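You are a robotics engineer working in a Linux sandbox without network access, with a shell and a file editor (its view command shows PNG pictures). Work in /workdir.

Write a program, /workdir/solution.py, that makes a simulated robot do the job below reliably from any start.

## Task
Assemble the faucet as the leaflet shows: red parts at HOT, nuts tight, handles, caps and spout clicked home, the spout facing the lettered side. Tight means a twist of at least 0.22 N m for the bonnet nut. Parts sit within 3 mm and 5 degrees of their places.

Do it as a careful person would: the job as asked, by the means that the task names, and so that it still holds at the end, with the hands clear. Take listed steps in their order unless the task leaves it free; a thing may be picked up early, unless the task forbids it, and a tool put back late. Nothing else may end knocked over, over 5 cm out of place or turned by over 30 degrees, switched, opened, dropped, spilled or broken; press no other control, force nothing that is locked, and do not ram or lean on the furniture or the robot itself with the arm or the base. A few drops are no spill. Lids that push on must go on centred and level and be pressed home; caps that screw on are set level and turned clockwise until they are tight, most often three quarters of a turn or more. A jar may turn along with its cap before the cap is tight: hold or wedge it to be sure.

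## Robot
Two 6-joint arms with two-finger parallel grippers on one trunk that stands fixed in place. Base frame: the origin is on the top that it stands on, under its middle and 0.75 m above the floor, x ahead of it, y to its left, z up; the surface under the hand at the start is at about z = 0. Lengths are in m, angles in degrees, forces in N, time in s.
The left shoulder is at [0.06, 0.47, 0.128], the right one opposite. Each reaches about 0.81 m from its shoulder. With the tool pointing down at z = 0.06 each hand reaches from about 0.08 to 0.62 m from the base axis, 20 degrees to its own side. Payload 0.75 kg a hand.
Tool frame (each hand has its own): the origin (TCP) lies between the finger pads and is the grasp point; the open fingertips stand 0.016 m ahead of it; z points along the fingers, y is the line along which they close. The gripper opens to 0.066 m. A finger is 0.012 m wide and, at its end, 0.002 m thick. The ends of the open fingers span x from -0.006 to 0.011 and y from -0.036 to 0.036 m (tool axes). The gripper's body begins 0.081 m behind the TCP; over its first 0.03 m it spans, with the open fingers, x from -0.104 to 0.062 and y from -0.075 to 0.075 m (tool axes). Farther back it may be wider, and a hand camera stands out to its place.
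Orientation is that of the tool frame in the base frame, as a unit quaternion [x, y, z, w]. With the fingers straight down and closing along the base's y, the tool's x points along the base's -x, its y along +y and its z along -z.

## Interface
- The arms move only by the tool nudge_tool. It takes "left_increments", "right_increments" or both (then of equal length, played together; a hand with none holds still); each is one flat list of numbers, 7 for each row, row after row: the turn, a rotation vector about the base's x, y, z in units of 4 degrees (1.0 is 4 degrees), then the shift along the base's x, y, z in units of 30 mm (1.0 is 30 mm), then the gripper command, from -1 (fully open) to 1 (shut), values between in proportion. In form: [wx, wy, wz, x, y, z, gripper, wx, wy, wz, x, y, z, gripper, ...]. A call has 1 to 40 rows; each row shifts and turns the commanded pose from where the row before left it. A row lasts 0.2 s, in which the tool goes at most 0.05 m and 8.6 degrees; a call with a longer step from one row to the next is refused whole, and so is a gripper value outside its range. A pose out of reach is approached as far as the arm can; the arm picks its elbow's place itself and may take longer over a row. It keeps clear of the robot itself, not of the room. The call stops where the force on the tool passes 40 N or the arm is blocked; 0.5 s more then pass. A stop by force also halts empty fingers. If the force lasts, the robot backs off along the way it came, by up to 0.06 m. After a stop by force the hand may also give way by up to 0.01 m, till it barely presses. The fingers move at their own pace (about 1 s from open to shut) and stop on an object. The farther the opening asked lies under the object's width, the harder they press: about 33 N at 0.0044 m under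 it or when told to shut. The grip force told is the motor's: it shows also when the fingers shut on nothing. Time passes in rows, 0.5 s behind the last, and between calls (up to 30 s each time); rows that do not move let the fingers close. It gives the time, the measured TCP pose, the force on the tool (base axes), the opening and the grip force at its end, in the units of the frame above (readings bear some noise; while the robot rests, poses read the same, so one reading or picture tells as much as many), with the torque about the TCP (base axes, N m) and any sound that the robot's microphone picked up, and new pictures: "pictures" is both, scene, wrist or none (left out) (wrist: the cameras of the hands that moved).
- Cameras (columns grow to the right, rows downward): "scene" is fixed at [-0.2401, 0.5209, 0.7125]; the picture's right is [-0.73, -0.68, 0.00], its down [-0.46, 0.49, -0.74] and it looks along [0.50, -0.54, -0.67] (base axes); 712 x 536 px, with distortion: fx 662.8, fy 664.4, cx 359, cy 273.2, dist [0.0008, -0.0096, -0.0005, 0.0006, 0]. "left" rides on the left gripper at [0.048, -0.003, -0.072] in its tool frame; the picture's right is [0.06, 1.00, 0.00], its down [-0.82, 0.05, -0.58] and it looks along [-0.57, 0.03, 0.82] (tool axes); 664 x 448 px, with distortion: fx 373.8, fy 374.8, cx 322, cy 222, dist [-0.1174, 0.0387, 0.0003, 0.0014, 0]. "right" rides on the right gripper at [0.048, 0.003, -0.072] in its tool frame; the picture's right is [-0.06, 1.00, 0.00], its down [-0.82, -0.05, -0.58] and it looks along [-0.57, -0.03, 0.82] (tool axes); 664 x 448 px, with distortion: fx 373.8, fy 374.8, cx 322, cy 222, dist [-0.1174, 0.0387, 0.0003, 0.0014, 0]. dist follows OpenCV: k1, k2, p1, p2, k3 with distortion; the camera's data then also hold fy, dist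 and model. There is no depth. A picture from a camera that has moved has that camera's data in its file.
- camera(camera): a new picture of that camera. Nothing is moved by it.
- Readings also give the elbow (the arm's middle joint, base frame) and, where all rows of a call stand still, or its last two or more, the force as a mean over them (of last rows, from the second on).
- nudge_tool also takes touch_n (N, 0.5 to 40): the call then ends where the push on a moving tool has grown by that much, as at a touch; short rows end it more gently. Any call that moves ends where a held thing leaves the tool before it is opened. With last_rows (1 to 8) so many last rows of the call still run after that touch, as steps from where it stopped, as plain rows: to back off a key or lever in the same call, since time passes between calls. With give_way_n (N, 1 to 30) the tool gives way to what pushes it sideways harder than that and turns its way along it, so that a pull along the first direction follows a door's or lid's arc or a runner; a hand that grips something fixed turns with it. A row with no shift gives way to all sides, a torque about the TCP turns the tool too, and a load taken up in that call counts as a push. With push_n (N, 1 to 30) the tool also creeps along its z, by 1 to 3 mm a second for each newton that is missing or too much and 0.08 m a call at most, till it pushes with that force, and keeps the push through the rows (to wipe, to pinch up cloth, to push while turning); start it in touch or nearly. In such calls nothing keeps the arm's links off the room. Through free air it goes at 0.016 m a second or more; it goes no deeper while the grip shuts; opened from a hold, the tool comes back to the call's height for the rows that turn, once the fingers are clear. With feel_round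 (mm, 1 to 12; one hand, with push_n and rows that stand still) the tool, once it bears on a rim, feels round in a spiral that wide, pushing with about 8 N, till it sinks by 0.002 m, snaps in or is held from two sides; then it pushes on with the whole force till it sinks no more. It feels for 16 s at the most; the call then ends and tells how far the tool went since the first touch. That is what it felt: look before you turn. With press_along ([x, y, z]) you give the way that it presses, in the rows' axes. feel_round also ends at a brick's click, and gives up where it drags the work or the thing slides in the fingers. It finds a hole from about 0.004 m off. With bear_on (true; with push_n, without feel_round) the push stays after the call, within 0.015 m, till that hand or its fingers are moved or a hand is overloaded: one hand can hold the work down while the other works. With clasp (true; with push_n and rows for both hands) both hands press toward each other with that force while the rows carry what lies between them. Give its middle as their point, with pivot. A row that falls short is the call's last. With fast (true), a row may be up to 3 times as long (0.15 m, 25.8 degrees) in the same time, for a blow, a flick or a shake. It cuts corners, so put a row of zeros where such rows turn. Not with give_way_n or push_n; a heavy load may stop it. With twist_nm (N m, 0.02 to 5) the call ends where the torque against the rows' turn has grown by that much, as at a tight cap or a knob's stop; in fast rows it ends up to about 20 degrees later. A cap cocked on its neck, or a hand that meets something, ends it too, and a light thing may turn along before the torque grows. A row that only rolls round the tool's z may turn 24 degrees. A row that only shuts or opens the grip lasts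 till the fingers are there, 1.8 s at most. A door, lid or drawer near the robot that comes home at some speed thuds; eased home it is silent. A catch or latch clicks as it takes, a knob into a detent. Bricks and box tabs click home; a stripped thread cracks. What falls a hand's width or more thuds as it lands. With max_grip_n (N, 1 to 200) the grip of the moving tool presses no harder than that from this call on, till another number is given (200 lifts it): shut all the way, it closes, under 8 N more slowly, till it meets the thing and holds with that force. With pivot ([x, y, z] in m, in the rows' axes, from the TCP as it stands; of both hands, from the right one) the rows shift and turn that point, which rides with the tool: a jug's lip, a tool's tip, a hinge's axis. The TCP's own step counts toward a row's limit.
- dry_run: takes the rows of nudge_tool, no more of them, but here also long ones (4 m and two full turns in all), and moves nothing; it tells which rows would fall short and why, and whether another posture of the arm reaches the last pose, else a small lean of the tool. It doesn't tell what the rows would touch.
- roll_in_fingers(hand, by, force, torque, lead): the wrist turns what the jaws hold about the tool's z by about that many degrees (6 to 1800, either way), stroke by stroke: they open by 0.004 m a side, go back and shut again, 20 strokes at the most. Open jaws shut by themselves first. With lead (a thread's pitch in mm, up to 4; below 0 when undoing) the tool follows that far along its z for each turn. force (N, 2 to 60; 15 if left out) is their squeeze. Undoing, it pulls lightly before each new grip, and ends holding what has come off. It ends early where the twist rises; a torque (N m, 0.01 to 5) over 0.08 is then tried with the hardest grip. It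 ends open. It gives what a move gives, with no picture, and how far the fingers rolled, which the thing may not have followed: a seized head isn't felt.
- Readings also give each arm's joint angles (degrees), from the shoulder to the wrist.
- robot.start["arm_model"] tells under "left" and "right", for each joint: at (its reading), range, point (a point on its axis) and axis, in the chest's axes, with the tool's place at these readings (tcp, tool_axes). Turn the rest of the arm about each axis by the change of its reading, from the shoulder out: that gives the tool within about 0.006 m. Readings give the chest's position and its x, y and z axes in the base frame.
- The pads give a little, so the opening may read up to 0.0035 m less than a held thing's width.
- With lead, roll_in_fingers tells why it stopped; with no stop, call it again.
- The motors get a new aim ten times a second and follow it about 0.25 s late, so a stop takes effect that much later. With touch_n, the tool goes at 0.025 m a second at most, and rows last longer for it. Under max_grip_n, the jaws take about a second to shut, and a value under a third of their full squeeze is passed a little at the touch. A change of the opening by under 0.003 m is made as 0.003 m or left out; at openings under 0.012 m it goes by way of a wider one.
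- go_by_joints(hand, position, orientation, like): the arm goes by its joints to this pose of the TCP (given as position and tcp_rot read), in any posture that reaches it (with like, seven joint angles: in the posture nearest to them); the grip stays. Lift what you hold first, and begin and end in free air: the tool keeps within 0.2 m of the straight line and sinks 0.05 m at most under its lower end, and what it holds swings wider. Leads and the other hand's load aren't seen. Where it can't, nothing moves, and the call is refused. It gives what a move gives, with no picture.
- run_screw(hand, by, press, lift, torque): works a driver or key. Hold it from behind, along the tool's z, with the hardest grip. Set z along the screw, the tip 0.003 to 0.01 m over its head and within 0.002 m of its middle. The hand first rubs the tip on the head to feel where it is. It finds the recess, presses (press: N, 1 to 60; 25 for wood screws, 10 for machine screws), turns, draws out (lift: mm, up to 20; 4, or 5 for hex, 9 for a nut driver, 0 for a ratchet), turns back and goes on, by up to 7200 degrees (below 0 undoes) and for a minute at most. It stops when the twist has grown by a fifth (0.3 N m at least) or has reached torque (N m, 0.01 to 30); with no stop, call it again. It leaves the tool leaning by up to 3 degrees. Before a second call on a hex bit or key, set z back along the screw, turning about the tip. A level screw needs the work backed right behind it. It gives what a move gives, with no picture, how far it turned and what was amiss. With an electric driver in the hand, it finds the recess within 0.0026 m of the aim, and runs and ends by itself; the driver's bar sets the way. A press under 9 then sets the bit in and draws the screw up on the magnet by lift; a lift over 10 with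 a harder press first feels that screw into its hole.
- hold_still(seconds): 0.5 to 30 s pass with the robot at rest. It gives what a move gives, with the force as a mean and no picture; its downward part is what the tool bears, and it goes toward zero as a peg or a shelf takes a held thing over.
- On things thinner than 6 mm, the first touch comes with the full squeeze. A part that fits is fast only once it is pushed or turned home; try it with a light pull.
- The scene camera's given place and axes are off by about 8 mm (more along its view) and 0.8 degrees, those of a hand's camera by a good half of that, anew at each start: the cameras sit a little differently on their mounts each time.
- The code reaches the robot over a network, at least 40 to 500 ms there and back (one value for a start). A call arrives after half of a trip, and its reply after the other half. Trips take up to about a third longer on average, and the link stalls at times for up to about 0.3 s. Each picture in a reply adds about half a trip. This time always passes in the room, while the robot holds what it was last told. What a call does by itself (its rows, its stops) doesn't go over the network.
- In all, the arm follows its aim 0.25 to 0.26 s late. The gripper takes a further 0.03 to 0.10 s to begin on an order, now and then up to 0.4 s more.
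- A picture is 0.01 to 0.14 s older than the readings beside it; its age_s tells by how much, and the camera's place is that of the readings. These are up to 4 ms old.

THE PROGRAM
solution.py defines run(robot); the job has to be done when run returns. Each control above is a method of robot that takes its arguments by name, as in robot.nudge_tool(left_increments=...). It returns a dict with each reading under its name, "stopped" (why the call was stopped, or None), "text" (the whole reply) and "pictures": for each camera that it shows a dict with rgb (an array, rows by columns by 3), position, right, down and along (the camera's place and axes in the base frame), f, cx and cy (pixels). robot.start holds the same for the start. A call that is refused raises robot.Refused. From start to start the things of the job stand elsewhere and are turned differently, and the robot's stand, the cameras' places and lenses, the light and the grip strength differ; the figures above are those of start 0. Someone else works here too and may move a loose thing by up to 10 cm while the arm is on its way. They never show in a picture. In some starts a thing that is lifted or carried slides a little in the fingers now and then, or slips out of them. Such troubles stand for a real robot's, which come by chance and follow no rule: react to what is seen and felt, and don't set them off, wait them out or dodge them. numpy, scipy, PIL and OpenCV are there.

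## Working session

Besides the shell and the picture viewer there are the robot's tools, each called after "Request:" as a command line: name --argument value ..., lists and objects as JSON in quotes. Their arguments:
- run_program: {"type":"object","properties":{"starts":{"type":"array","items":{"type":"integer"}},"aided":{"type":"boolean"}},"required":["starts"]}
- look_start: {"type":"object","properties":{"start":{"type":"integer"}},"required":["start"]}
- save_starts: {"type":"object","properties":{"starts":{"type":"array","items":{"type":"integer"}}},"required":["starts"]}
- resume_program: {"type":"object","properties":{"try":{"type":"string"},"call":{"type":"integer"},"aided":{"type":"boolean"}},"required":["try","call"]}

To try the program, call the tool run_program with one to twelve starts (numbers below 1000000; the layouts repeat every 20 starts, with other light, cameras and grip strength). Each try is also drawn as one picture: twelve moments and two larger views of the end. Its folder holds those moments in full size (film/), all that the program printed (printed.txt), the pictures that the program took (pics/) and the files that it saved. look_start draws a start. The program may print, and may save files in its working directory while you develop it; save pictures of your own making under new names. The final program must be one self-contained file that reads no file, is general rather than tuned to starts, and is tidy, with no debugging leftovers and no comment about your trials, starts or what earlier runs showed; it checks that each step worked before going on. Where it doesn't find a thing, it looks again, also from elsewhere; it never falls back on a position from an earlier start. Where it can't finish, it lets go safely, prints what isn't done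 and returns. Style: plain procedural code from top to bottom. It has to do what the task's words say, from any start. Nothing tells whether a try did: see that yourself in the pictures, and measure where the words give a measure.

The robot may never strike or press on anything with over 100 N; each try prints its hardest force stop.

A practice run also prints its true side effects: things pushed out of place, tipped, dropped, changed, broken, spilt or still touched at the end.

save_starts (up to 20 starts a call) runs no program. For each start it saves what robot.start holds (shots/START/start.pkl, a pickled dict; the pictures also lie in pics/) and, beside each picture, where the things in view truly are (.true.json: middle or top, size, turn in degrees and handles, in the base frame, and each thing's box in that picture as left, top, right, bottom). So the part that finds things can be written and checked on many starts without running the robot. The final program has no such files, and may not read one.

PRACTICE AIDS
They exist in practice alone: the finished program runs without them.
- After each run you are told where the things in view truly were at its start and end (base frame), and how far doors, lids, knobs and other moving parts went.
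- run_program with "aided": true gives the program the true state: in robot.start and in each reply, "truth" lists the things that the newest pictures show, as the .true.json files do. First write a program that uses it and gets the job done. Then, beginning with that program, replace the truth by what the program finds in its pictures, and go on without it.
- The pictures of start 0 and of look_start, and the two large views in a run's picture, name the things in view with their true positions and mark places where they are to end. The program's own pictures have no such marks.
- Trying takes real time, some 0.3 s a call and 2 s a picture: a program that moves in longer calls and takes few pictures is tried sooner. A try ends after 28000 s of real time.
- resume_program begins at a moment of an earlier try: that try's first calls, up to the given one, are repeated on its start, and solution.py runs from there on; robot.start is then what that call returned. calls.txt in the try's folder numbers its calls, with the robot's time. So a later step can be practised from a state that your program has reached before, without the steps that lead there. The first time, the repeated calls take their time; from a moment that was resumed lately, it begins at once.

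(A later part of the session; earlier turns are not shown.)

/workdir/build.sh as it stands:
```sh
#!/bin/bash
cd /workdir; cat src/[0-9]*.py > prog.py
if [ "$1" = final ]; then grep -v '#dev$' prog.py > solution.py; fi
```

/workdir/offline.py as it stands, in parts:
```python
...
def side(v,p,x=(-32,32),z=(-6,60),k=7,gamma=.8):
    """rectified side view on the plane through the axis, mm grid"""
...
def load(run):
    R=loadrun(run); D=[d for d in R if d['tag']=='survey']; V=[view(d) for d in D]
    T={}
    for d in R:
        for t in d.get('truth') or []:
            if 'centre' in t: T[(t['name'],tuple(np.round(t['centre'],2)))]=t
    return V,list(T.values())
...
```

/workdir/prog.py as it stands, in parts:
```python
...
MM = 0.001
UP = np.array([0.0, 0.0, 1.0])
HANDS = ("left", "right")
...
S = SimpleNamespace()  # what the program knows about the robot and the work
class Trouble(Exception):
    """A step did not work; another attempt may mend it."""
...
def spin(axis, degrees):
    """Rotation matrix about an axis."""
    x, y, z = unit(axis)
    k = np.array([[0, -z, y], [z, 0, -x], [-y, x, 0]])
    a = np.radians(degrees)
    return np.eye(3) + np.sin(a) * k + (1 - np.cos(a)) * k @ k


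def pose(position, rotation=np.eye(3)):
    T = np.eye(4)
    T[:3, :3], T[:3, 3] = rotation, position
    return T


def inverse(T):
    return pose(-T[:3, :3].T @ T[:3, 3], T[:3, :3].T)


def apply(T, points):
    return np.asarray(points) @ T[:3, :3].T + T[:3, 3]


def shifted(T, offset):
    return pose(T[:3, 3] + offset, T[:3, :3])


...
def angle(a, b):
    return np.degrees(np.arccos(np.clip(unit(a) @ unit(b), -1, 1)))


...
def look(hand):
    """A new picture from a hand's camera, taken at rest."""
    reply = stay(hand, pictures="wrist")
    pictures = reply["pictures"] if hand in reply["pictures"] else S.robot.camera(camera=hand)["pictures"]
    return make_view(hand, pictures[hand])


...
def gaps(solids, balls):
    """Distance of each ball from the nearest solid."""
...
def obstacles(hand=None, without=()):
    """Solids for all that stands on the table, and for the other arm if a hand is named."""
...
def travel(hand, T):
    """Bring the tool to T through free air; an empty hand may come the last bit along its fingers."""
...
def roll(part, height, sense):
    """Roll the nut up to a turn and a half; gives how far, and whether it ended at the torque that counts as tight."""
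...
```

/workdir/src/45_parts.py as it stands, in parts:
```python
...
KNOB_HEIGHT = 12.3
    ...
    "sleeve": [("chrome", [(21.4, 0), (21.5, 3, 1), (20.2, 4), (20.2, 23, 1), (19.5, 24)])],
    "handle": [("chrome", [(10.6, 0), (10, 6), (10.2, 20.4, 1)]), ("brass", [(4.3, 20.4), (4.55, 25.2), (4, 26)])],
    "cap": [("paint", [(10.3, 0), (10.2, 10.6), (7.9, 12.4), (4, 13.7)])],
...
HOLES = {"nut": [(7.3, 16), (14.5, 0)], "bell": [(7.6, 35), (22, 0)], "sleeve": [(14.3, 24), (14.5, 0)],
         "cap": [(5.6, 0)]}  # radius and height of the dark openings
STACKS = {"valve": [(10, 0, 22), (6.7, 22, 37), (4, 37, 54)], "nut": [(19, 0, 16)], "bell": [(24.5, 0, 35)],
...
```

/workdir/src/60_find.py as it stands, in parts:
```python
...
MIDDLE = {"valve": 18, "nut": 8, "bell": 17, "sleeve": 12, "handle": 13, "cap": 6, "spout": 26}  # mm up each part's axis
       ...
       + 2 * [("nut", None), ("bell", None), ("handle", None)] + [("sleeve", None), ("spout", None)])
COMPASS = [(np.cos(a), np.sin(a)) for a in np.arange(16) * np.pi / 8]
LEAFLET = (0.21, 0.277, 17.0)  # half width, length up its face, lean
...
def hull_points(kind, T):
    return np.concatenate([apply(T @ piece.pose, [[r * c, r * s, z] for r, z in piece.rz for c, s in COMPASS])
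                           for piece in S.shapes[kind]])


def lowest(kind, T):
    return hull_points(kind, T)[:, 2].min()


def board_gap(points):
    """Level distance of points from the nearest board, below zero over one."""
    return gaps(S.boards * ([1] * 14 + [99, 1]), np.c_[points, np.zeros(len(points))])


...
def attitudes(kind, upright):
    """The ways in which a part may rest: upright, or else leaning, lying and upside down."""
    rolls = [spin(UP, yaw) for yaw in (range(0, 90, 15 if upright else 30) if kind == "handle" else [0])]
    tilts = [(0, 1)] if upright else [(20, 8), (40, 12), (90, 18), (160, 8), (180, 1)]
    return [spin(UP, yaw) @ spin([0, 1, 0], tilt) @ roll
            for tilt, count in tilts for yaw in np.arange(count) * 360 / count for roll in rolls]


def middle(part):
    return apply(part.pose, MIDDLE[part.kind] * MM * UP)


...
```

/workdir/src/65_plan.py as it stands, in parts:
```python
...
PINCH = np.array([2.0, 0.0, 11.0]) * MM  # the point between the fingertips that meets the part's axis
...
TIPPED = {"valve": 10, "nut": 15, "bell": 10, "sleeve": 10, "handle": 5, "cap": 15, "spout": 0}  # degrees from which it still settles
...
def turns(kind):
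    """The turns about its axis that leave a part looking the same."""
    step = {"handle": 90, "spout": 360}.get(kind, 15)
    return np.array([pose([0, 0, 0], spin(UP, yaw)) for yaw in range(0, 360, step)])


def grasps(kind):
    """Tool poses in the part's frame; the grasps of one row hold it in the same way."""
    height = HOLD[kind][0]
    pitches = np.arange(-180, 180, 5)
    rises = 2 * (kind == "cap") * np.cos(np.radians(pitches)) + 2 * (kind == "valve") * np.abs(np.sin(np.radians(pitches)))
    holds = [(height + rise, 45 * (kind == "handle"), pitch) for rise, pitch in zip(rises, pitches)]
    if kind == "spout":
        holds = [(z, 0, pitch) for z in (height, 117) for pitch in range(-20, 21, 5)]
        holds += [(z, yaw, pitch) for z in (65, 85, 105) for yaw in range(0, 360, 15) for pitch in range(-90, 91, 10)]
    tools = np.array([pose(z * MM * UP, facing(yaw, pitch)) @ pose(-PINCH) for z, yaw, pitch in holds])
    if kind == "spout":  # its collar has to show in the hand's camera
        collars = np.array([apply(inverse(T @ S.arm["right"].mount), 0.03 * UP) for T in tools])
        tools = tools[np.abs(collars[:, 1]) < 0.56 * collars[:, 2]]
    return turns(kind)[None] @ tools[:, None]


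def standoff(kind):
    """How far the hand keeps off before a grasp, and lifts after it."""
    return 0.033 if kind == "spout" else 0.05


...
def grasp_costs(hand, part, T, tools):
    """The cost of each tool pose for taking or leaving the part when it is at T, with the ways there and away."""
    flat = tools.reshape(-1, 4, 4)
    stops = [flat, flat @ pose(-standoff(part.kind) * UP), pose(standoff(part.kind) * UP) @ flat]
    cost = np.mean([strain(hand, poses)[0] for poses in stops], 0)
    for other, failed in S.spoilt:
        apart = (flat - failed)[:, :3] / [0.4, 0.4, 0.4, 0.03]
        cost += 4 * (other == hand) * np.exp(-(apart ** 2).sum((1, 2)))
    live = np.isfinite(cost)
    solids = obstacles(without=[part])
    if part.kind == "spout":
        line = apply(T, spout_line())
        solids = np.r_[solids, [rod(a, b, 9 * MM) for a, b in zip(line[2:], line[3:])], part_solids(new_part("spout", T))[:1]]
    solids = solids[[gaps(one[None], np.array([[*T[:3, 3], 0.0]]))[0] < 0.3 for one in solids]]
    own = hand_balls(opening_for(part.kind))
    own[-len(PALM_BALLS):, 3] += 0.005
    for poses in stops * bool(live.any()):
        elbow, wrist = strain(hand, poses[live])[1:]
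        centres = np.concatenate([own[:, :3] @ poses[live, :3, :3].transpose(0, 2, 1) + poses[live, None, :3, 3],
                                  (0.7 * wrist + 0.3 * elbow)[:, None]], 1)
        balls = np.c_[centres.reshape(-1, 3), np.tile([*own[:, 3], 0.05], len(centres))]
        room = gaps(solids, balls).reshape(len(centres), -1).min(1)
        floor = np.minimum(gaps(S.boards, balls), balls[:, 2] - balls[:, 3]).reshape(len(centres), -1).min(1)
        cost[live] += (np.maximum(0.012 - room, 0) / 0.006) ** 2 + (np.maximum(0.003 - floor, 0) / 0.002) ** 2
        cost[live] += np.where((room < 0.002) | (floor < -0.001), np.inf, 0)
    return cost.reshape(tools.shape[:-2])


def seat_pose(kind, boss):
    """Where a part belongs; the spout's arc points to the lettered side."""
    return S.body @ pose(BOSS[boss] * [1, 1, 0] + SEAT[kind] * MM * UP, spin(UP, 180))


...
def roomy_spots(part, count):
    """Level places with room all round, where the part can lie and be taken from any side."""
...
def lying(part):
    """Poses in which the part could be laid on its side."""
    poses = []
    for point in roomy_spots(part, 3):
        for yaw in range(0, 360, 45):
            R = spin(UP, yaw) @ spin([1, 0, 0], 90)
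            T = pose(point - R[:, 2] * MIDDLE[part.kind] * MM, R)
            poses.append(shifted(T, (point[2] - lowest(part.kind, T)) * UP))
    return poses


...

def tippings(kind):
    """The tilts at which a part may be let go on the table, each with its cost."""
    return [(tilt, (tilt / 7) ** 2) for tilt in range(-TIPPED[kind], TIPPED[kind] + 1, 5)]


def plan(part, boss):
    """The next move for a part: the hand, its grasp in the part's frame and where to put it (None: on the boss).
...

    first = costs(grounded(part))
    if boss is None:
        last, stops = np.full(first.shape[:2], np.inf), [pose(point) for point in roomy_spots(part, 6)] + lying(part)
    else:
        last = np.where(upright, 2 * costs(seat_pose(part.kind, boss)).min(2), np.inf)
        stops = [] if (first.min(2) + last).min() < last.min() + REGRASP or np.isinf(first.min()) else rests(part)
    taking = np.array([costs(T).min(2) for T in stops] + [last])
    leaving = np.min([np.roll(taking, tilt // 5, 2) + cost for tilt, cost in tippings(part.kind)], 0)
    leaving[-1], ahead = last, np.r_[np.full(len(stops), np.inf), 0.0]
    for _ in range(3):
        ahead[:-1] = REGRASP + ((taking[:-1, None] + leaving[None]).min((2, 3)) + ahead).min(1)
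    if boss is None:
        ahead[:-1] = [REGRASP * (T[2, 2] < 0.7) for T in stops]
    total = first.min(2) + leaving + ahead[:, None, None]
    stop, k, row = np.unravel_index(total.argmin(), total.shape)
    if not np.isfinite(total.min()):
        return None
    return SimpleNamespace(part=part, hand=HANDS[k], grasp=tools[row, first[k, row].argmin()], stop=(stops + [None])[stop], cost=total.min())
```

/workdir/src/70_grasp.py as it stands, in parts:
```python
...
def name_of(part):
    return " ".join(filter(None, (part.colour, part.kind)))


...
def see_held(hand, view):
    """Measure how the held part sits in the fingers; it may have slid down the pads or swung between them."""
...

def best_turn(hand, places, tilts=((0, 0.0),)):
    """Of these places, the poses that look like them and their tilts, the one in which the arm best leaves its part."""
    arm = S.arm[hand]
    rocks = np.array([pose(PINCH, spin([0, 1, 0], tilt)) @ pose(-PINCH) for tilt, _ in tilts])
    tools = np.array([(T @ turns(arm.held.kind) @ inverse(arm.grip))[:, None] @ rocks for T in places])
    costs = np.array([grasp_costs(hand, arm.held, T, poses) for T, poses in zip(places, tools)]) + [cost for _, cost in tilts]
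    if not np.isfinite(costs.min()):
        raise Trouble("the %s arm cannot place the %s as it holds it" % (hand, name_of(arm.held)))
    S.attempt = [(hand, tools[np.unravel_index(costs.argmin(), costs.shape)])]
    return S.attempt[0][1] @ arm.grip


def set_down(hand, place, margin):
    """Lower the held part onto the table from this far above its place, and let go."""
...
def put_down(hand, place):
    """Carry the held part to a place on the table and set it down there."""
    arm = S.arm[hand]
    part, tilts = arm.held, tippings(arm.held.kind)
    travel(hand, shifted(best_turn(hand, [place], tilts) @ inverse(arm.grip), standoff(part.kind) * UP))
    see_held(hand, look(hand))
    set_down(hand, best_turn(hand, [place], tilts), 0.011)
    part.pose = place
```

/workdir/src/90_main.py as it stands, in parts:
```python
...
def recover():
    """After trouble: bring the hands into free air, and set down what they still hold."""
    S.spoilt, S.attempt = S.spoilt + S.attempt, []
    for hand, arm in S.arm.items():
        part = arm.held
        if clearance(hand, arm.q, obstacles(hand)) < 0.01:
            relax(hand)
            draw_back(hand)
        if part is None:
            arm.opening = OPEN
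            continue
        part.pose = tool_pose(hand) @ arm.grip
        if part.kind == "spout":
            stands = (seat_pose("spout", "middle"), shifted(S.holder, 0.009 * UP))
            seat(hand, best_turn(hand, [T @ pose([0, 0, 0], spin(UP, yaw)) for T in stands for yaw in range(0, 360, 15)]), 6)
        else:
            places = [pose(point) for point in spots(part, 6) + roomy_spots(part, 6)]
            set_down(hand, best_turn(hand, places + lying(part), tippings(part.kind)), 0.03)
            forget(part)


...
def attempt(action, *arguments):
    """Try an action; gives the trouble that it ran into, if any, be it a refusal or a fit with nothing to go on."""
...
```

View /workdir/tmp/a.png

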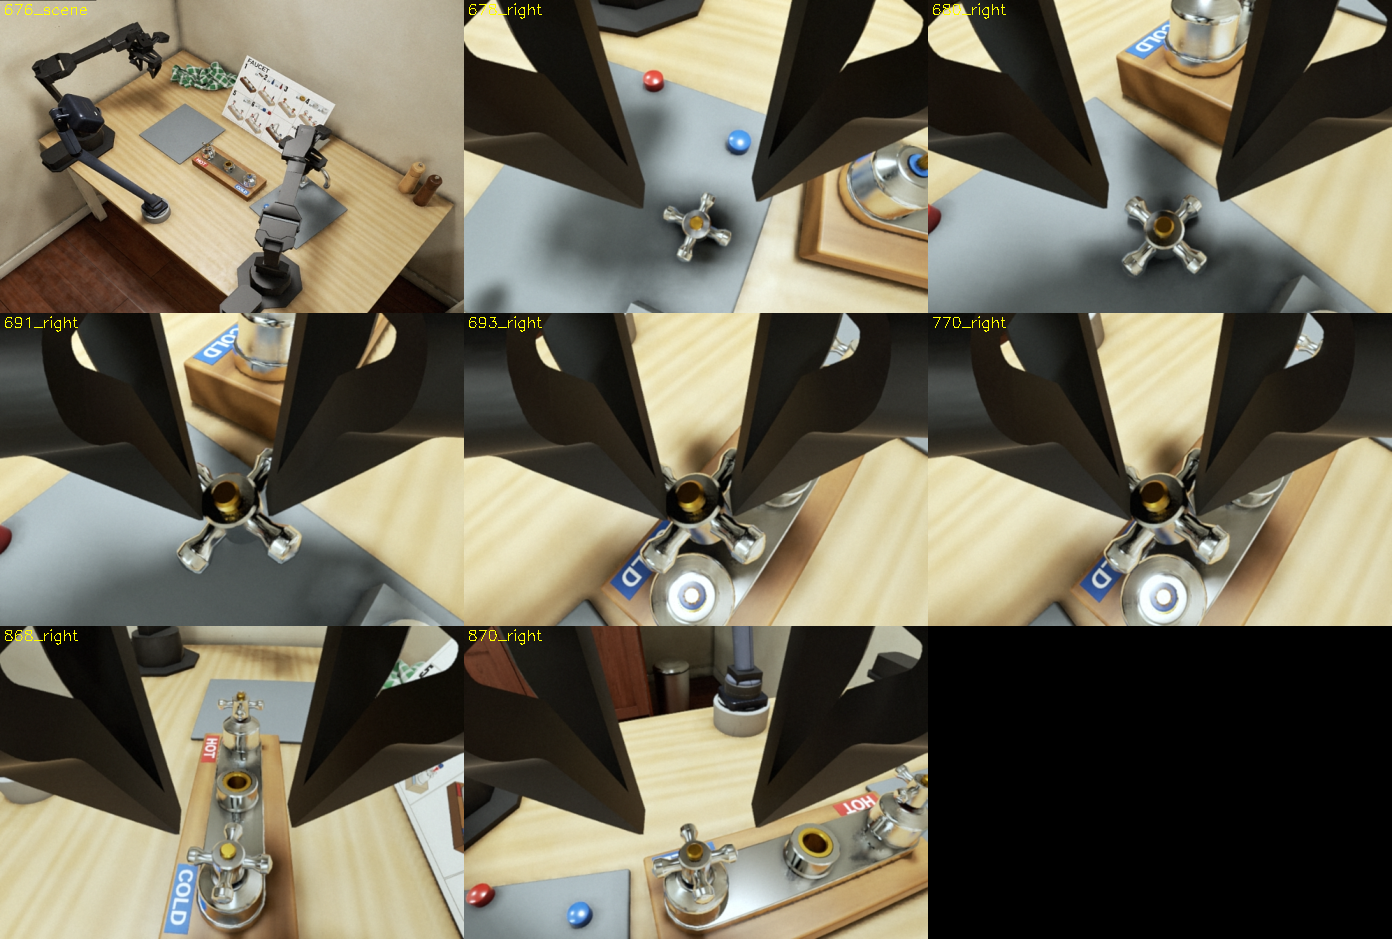

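```bash
cd /workdir && python3 - <<'E'
def sub(p,a,b):
    s=open(p).read(); assert s.count(a)==1,(p,a,s.count(a)); open(p,'w').write(s.replace(a,b))
sub('src/45_parts.py','''"handle": [("chrome", [(10.6, 0), (10, 6)''','''"handle": [("chrome", [(10.6, 0, 1), (10, 6)''')
sub('src/45_parts.py','''         "cap": [(5.6, 0)]}''','''         "handle": [(4.4, 0)], "cap": [(5.6, 0)]}''')
sub('src/60_find.py','''    rolls = [spin(UP, yaw) for yaw in (range(0, 90, 15 if upright else 30) if kind == "handle" else [0])]
    tilts = [(0, 1)] if upright else [(20, 8), (40, 12), (90, 18), (160, 8), (180, 1)]
''','''    rolls = [spin(UP, yaw) for yaw in (range(15, 91, 15 if upright else 30) if kind == "handle" else [0])]
    tilts = [(0, 1)] if upright else [(20, 8), (40, 12), (90, 18), (TOPPLED, 12) if kind == "handle" else (160, 8), (180, 1)]
''')
sub('src/60_find.py','''COMPASS = ''','''TOPPLED = 153  # the tilt of a handle that rests upside down on two knobs
COMPASS = ''')
sub('src/65_plan.py','''    holds = [(height + rise, 45 * (kind == "handle"), pitch) for rise, pitch in zip(rises, pitches)]
''','''    rises += 2 * (KNOB_HEIGHT - height) * (kind == "handle") * (np.abs(pitches) > 90)
    holds = [(height + rise, 45 * (kind == "handle"), pitch) for rise, pitch in zip(rises, pitches)]
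''')
sub('src/65_plan.py','''    live = np.isfinite(cost)
''','''    if part.kind == "handle":  # its knobs bar the way from the side
        cost[np.abs(flat[:, :3, 2] @ T[:3, 2]) < 0.55] = np.inf
    live = np.isfinite(cost)
''')
sub('src/65_plan.py','''    """Poses in which the part could be laid on its side."""
    poses = []
    for point in roomy_spots(part, 3):
        for yaw in range(0, 360, 45):
            R = spin(UP, yaw) @ spin([1, 0, 0], 90)
''','''    """Poses in which the part could be laid on its side, or a handle on two of its knobs."""
    poses = []
    for point in roomy_spots(part, 3):
        for yaw in range(0, 360, 45):
            R = spin(UP, yaw) @ (spin([1, 0, 0], TOPPLED) @ spin(UP, 45) if part.kind == "handle" else spin([1, 0, 0], 90))
''')
sub('src/65_plan.py','''def tippings(kind):
    """The tilts at which a part may be let go on the table, each with its cost."""
    return [(tilt, (tilt / 7) ** 2) for tilt in range(-TIPPED[kind], TIPPED[kind] + 1, 5)]
''','''def tippings(part, place):
    """The tilts at which a part may be let go at a place on the table, each with its cost.

    A handle that is set on two knobs with its foot the lower end falls upright."""
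    most = 75 if part.kind == "handle" and part.pose[2, 2] < 0.7 < place[2, 2] else TIPPED[part.kind]
    return [(tilt, min((tilt / 7) ** 2, 5 + (tilt / 35) ** 2)) for tilt in range(-most, most + 1, 5)]
''')
sub('src/65_plan.py','''    leaving = np.min([np.roll(taking, tilt // 5, 2) + cost for tilt, cost in tippings(part.kind)], 0)
    leaving[-1], ahead = last, np.r_[np.full(len(stops), np.inf), 0.0]
''','''    leaving = np.array([np.min([np.roll(row, tilt // 5, 1) + cost for tilt, cost in tippings(part, T)], 0)
                        for T, row in zip(stops, taking)] + [last])
    ahead = np.r_[np.full(len(stops), np.inf), 0.0]
''')
sub('src/70_grasp.py','''def best_turn(hand, places, tilts=((0, 0.0),)):
    """Of these places, the poses that look like them and their tilts, the one in which the arm best leaves its part."""
    arm = S.arm[hand]
    rocks = np.array([pose(PINCH, spin([0, 1, 0], tilt)) @ pose(-PINCH) for tilt, _ in tilts])
    tools = np.array([(T @ turns(arm.held.kind) @ inverse(arm.grip))[:, None] @ rocks for T in places])
    costs = np.array([grasp_costs(hand, arm.held, T, poses) for T, poses in zip(places, tools)]) + [cost for _, cost in tilts]
    if not np.isfinite(costs.min()):
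        raise Trouble("the %s arm cannot place the %s as it holds it" % (hand, name_of(arm.held)))
    S.attempt = [(hand, tools[np.unravel_index(costs.argmin(), costs.shape)])]
    return S.attempt[0][1] @ arm.grip
''','''def best_turn(hand, places, tipped=False):
    """Of these places and the poses that look like them, tipped if that may be, the one in which the arm best leaves its part."""
    arm, options = S.arm[hand], []
    hull = np.c_[hull_points(arm.held.kind, arm.grip), np.ones(len(hull_points(arm.held.kind, arm.grip)))]
    for T in places:
        tilts, costs = np.array(tippings(arm.held, T) if tipped else [(0, 0)]).T
        rocks = np.array([pose(PINCH, spin([0, 1, 0], tilt)) @ pose(-PINCH) for tilt in tilts])
        tools = (T @ turns(arm.held.kind) @ inverse(arm.grip))[:, None] @ rocks
        tools[..., 2, 3] += lowest(arm.held.kind, T) - (tools[..., 2, :] @ hull.T).min(2)
        costs = grasp_costs(hand, arm.held, T, tools) + costs
        options.append((costs.min(), tools[np.unravel_index(costs.argmin(), costs.shape)]))
    cost, tool = min(options, key=lambda option: option[0])
    if not np.isfinite(cost):
        raise Trouble("the %s arm cannot place the %s as it holds it" % (hand, name_of(arm.held)))
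    S.attempt = [(hand, tool)]
    return tool @ arm.grip
''')
sub('src/70_grasp.py','''    part, tilts = arm.held, tippings(arm.held.kind)
    travel(hand, shifted(best_turn(hand, [place], tilts) @ inverse(arm.grip), standoff(part.kind) * UP))
    see_held(hand, look(hand))
    set_down(hand, best_turn(hand, [place], tilts), 0.011)
''','''    part = arm.held
    travel(hand, shifted(best_turn(hand, [place], True) @ inverse(arm.grip), standoff(part.kind) * UP))
    see_held(hand, look(hand))
    set_down(hand, best_turn(hand, [place], True), 0.011)
''')
sub('src/90_main.py','''places + lying(part), tippings(part.kind)), 0.03)''','''places + lying(part), True), 0.03)''')
E
./build.sh; cat > tmp/cover.py <<'E'
import sys,re,os,json; sys.path.insert(0,'/workdir')
from offline import *
P.say=lambda *a:None
kinds=os.environ.get('KINDS','handle').split(); N=int(os.environ.get('N',30))
rng=np.random.default_rng(int(os.environ.get('SEED',0)))
runs=[r for r in sorted(os.listdir('runs')) if re.match('03[89]_',r) and os.path.exists(f'runs/{r}/ck_step11.pkl')]
STEP={'valve':[(1,'cold')],'nut':[(2,'hot'),(3,'cold')],'sleeve':[(4,'middle')],'bell':[(5,'hot'),(6,'cold')],'handle':[(7,'hot'),(8,'cold')],'cap':[(9,'hot'),(10,'cold')],'spout':[(11,'middle')]}
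TILT={'valve':[0,90,90],'nut':[0,90,180],'sleeve':[0,90,180],'bell':[0,90,180],'handle':[0,153,153],'cap':[0,90,170],'spout':[90]}
out=[]
for kind in kinds:
  for i in range(N):
    run=rng.choice(runs); step,boss=STEP[kind][rng.integers(len(STEP[kind]))]
    c=pickle.load(open(f'runs/{run}/ck_step{step}.pkl','rb')); vars(S).update(c['state']); S.spoilt=[]
    col={'hot':'red','cold':'blue'}[boss] if kind in('valve','cap') else None
    p=[q for q in S.parts if q.kind==kind and q.boss is None and q.colour==col][0]; start=middle(p); goal=seat_pose(kind,boss)[:3,3]
    tilt=TILT[kind][i%len(TILT[kind])]
    while True:
        u=rng.uniform(0.2,1); pt=(start*(1-u)+goal*u+rng.normal(0,.06,3))*[1,1,0]
        R=spin(UP,rng.uniform(0,360))@spin([0,1,0],tilt)@spin(UP,45 if kind=='handle' else rng.choice([90,270]))
        T=pose(pt-R[:,2]*MIDDLE[kind]*MM,R); T=shifted(T,-lowest(kind,T)*UP)
        H=hull_points(kind,T); T=shifted(T,0.008*(board_gap([pt])[0]<0)*UP); H=hull_points(kind,T)
        if gaps(obstacles(without=[p]),np.c_[H,np.zeros(len(H))]).min()>0.001: break
    p.pose=T; p.strayed=True; trace=[]; t=time.time(); room=gaps(obstacles(without=[p]),np.c_[H,np.zeros(len(H))]).min()
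    tools=grasps(kind); first=np.array([grasp_costs(hand,p,T,T@tools) for hand in HANDS])
    for k in range(6):
        m=plan(p,boss)
        if m is None: trace.append('NONE'); break
        trace.append(f"{m.hand[0]}{m.cost:.0f}/{angle((p.pose@m.grasp)[:3,2],-UP):.0f}")
        if m.stop is None or (kind=='spout' and m.stop[2,2]>.9): break
        a=S.arm[m.hand]; a.held=p; a.grip=inverse(m.grasp); p.hand=m.hand
        try: Q=best_turn(m.hand,[m.stop],True); trace.append(f"({angle(Q[:3,2],UP):.0f})")
        except Trouble: trace.append('NOPLACE')
        a.held=p.hand=None; p.pose=m.stop
    print(kind,tilt,run[9:],boss,(apply(inverse(S.body),pt)[:2]*1e3).round(),'room',round(room*1e3),'first',np.isfinite(first).sum((1,2)),' '.join(trace),round(time.time()-t),flush=True)
E
KINDS=handle N=36 python3 - < tmp/cover.py
```

```text
handle 0 144 cold [ -24. -235.] room 61 first [ 0 39] r0/0 0
handle 153 131 cold [  75. -180.] room 12 first [ 0 10] r36/13 (153) r27/28 (75) r2/20 5
handle 153 137 cold [  30. -264.] room 23 first [0 2] r27/28 (75) r1/10 2
handle 0 121 hot [  15. -215.] room 7 first [ 0 33] r8/20 0
handle 153 147 hot [99. 97.] room 17 first [15  0] l25/28 (75) l0/5 2
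handle 153 132 cold [ -18. -187.] room 21 first [ 0 18] r34/18 (153) r25/28 (75) r0/0 4
handle 0 124 hot [-87. -25.] room 4 first [0 7] r12/10 (0) l3/20 1
handle 153 150 hot [104. -19.] room 26 first [ 2 26] l35/28 (75) l2/15 2
handle 153 126 hot [ -72. -192.] room 21 first [ 0 25] r26/28 (75) l1/15 2
handle 0 127 hot [-88. 143.] room 6 first [24  0] l0/5 0
handle 153 122 cold [  63. -169.] room 10 first [ 0 14] r34/29 (153) r24/28 (75) r0/5 3
handle 153 137 cold [  38. -305.] room 42 first [ 0 35] r31/55 (75) r1/10 2
handle 0 120 cold [-148.   56.] room 43 first [2 3] l13/25 (0) r2/20 1
handle 153 139 hot [ 98. -16.] room 18 first [15  8] r30/28 (75) l1/10 1
handle 153 125 hot [-77.  21.] room 1 first [1 7] r39/2 (153) l27/28 (75) l4/20 3
handle 0 132 hot [  46. -242.] room 18 first [ 0 11] r11/20 1
handle 153 138 hot [  74. -168.] room 8 first [ 0 12] r37/3 (158) r27/23 (75) l3/20 4
handle 153 129 cold [ 100. -384.] room 90 first [0 2] r25/28 (75) r1/10 2
handle 0 120 cold [-117.  -29.] room 35 first [ 3 14] r3/20 0
handle 153 126 cold [  15. -172.] room 6 first [ 0 11] r28/28 (75) r1/15 2
handle 153 127 cold [ -58. -197.] room 12 first [ 0 17] r30/28 (75) r3/20 2
handle 0 138 cold [  73. -162.] room 11 first [0 1] r1/5 0
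handle 153 144 hot [118.  62.] room 36 first [17  0] l36/17 (153) l25/28 (75) l2/15 3
handle 153 144 hot [ -65. -234.] room 43 first [ 0 34] r28/28 (75) l3/20 2
handle 0 139 hot [ 91. -18.] room 9 first [16  0] l10/15 1
handle 153 127 cold [  42. -185.] room 18 first [0 7] r28/28 (75) r2/15 2
handle 153 147 hot [-101. -122.] room 19 first [ 4 12] r33/8 (158) r25/28 (75) l1/10 3
handle 0 121 cold [  34. -220.] room 32 first [ 0 41] r0/0 0
handle 153 124 cold [   6. -275.] room 39 first [ 0 32] r25/28 (75) r2/10 2
handle 153 135 cold [ -85. -151.] room 5 first [ 0 10] r32/2 (153) r25/28 (75) r0/0 3
handle 0 121 hot [108.  12.] room 29 first [ 7 35] r9/20 1
handle 153 124 cold [  -0. -269.] room 32 first [ 0 33] r25/28 (75) r2/10 2
handle 153 137 hot [ -12. -266.] room 52 first [ 0 26] r35/13 (153) r27/28 (75) l3/20 4
handle 0 130 cold [  38. -197.] room 29 first [ 0 15] r0/0 0
handle 153 150 cold [  -6. -181.] room 19 first [ 0 27] r33/8 (153) r25/28 (75) r0/0 4
handle 153 123 cold [110. -81.] room 28 first [ 0 10] r35/3 (158) r26/28 (75) r1/10 4
```

```bash
cd /workdir && ls && wc -l src/* && cat build.sh && diff -r src bak/c13 | head -300
```

```text
__pycache__
bak
bodyfit.py
build.sh
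bundle.py
c.sh
dev.py
devrun.py
ev.py
fit1.py
fit2.py
fit3.py
fit4.py
fitshape.py
kin.py
last.sh
leadlib.py
m.sh
offline.py
pics
plot.py
pm.sh
prog.py
replay
runs
seg.sh
shots
solution.py
solution_dev.py
solution_drop.py
solution_resume.py
src
start0
stiff.py
sum.sh
tmp
tools_mosaic.py
vis.py
   101 src/10_geom.py
   281 src/20_arm.py
   144 src/30_see.py
   178 src/40_body.py
   129 src/45_parts.py
   198 src/50_paths.py
    44 src/55_calib.py
   308 src/60_find.py
   187 src/65_plan.py
   210 src/70_grasp.py
   281 src/75_mount.py
   266 src/90_main.py
  2327 total
#!/bin/bash
cd /workdir; cat src/[0-9]*.py > prog.py
if [ "$1" = final ]; then grep -v '#dev$' prog.py > solution.py; fi
diff -r src/45_parts.py bak/c13/45_parts.py
13c13
<     "handle": [("chrome", [(10.6, 0, 1), (10, 6), (10.2, 20.4, 1)]), ("brass", [(4.3, 20.4), (4.55, 25.2), (4, 26)])],
---
>     "handle": [("chrome", [(10.6, 0), (10, 6), (10.2, 20.4, 1)]), ("brass", [(4.3, 20.4), (4.55, 25.2), (4, 26)])],
17c17
<          "handle": [(4.4, 0)], "cap": [(5.6, 0)]}  # radius and height of the dark openings
---
>          "cap": [(5.6, 0)]}  # radius and height of the dark openings
diff -r src/60_find.py bak/c13/60_find.py
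10d9
< TOPPLED = 153  # the tilt of a handle that rests upside down on two knobs
157,158c156,157
<     rolls = [spin(UP, yaw) for yaw in (range(15, 91, 15 if upright else 30) if kind == "handle" else [0])]
<     tilts = [(0, 1)] if upright else [(20, 8), (40, 12), (90, 18), (TOPPLED, 12) if kind == "handle" else (160, 8), (180, 1)]
---
>     rolls = [spin(UP, yaw) for yaw in (range(0, 90, 15 if upright else 30) if kind == "handle" else [0])]
>     tilts = [(0, 1)] if upright else [(20, 8), (40, 12), (90, 18), (160, 8), (180, 1)]
diff -r src/65_plan.py bak/c13/65_plan.py
23d22
<     rises += 2 * (KNOB_HEIGHT - height) * (kind == "handle") * (np.abs(pitches) > 90)
63,64d61
<     if part.kind == "handle":  # its knobs bar the way from the side
<         cost[np.abs(flat[:, :3, 2] @ T[:3, 2]) < 0.55] = np.inf
126c123
<     """Poses in which the part could be laid on its side, or a handle on two of its knobs."""
---
>     """Poses in which the part could be laid on its side."""
130c127
<             R = spin(UP, yaw) @ (spin([1, 0, 0], TOPPLED) @ spin(UP, 45) if part.kind == "handle" else spin([1, 0, 0], 90))
---
>             R = spin(UP, yaw) @ spin([1, 0, 0], 90)
149,154c146,148
< def tippings(part, place):
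<     """The tilts at which a part may be let go at a place on the table, each with its cost.
< 
<     A handle that is set on two knobs with its foot the lower end falls upright."""
<     most = 75 if part.kind == "handle" and part.pose[2, 2] < 0.7 < place[2, 2] else TIPPED[part.kind]
<     return [(tilt, min((tilt / 7) ** 2, 5 + (tilt / 35) ** 2)) for tilt in range(-most, most + 1, 5)]
---
> def tippings(kind):
>     """The tilts at which a part may be let go on the table, each with its cost."""
>     return [(tilt, (tilt / 7) ** 2) for tilt in range(-TIPPED[kind], TIPPED[kind] + 1, 5)]
174,176c168,169
<     leaving = np.array([np.min([np.roll(row, tilt // 5, 1) + cost for tilt, cost in tippings(part, T)], 0)
<                         for T, row in zip(stops, taking)] + [last])
<     ahead = np.r_[np.full(len(stops), np.inf), 0.0]
---
>     leaving = np.min([np.roll(taking, tilt // 5, 2) + cost for tilt, cost in tippings(part.kind)], 0)
>     leaving[-1], ahead = last, np.r_[np.full(len(stops), np.inf), 0.0]
diff -r src/70_grasp.py bak/c13/70_grasp.py
171,183c171,177
< def best_turn(hand, places, tipped=False):
<     """Of these places and the poses that look like them, tipped if that may be, the one in which the arm best leaves its part."""
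<     arm, options = S.arm[hand], []
<     hull = np.c_[hull_points(arm.held.kind, arm.grip), np.ones(len(hull_points(arm.held.kind, arm.grip)))]
<     for T in places:
<         tilts, costs = np.array(tippings(arm.held, T) if tipped else [(0, 0)]).T
<         rocks = np.array([pose(PINCH, spin([0, 1, 0], tilt)) @ pose(-PINCH) for tilt in tilts])
<         tools = (T @ turns(arm.held.kind) @ inverse(arm.grip))[:, None] @ rocks
<         tools[..., 2, 3] += lowest(arm.held.kind, T) - (tools[..., 2, :] @ hull.T).min(2)
<         costs = grasp_costs(hand, arm.held, T, tools) + costs
<         options.append((costs.min(), tools[np.unravel_index(costs.argmin(), costs.shape)]))
<     cost, tool = min(options, key=lambda option: option[0])
<     if not np.isfinite(cost):
---
> def best_turn(hand, places, tilts=((0, 0.0),)):
>     """Of these places, the poses that look like them and their tilts, the one in which the arm best leaves its part."""
>     arm = S.arm[hand]
>     rocks = np.array([pose(PINCH, spin([0, 1, 0], tilt)) @ pose(-PINCH) for tilt, _ in tilts])
>     tools = np.array([(T @ turns(arm.held.kind) @ inverse(arm.grip))[:, None] @ rocks for T in places])
>     costs = np.array([grasp_costs(hand, arm.held, T, poses) for T, poses in zip(places, tools)]) + [cost for _, cost in tilts]
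>     if not np.isfinite(costs.min()):
185,186c179,180
<     S.attempt = [(hand, tool)]
<     return tool @ arm.grip
---
>     S.attempt = [(hand, tools[np.unravel_index(costs.argmin(), costs.shape)])]
>     return S.attempt[0][1] @ arm.grip
204,205c198,199
<     part = arm.held
<     travel(hand, shifted(best_turn(hand, [place], True) @ inverse(arm.grip), standoff(part.kind) * UP))
---
>     part, tilts = arm.held, tippings(arm.held.kind)
>     travel(hand, shifted(best_turn(hand, [place], tilts) @ inverse(arm.grip), standoff(part.kind) * UP))
207c201
<     set_down(hand, best_turn(hand, [place], True), 0.011)
---
>     set_down(hand, best_turn(hand, [place], tilts), 0.011)
diff -r src/90_main.py bak/c13/90_main.py
204c204
<             set_down(hand, best_turn(hand, places + lying(part), True), 0.03)
---
>             set_down(hand, best_turn(hand, places + lying(part), tippings(part.kind)), 0.03)
```

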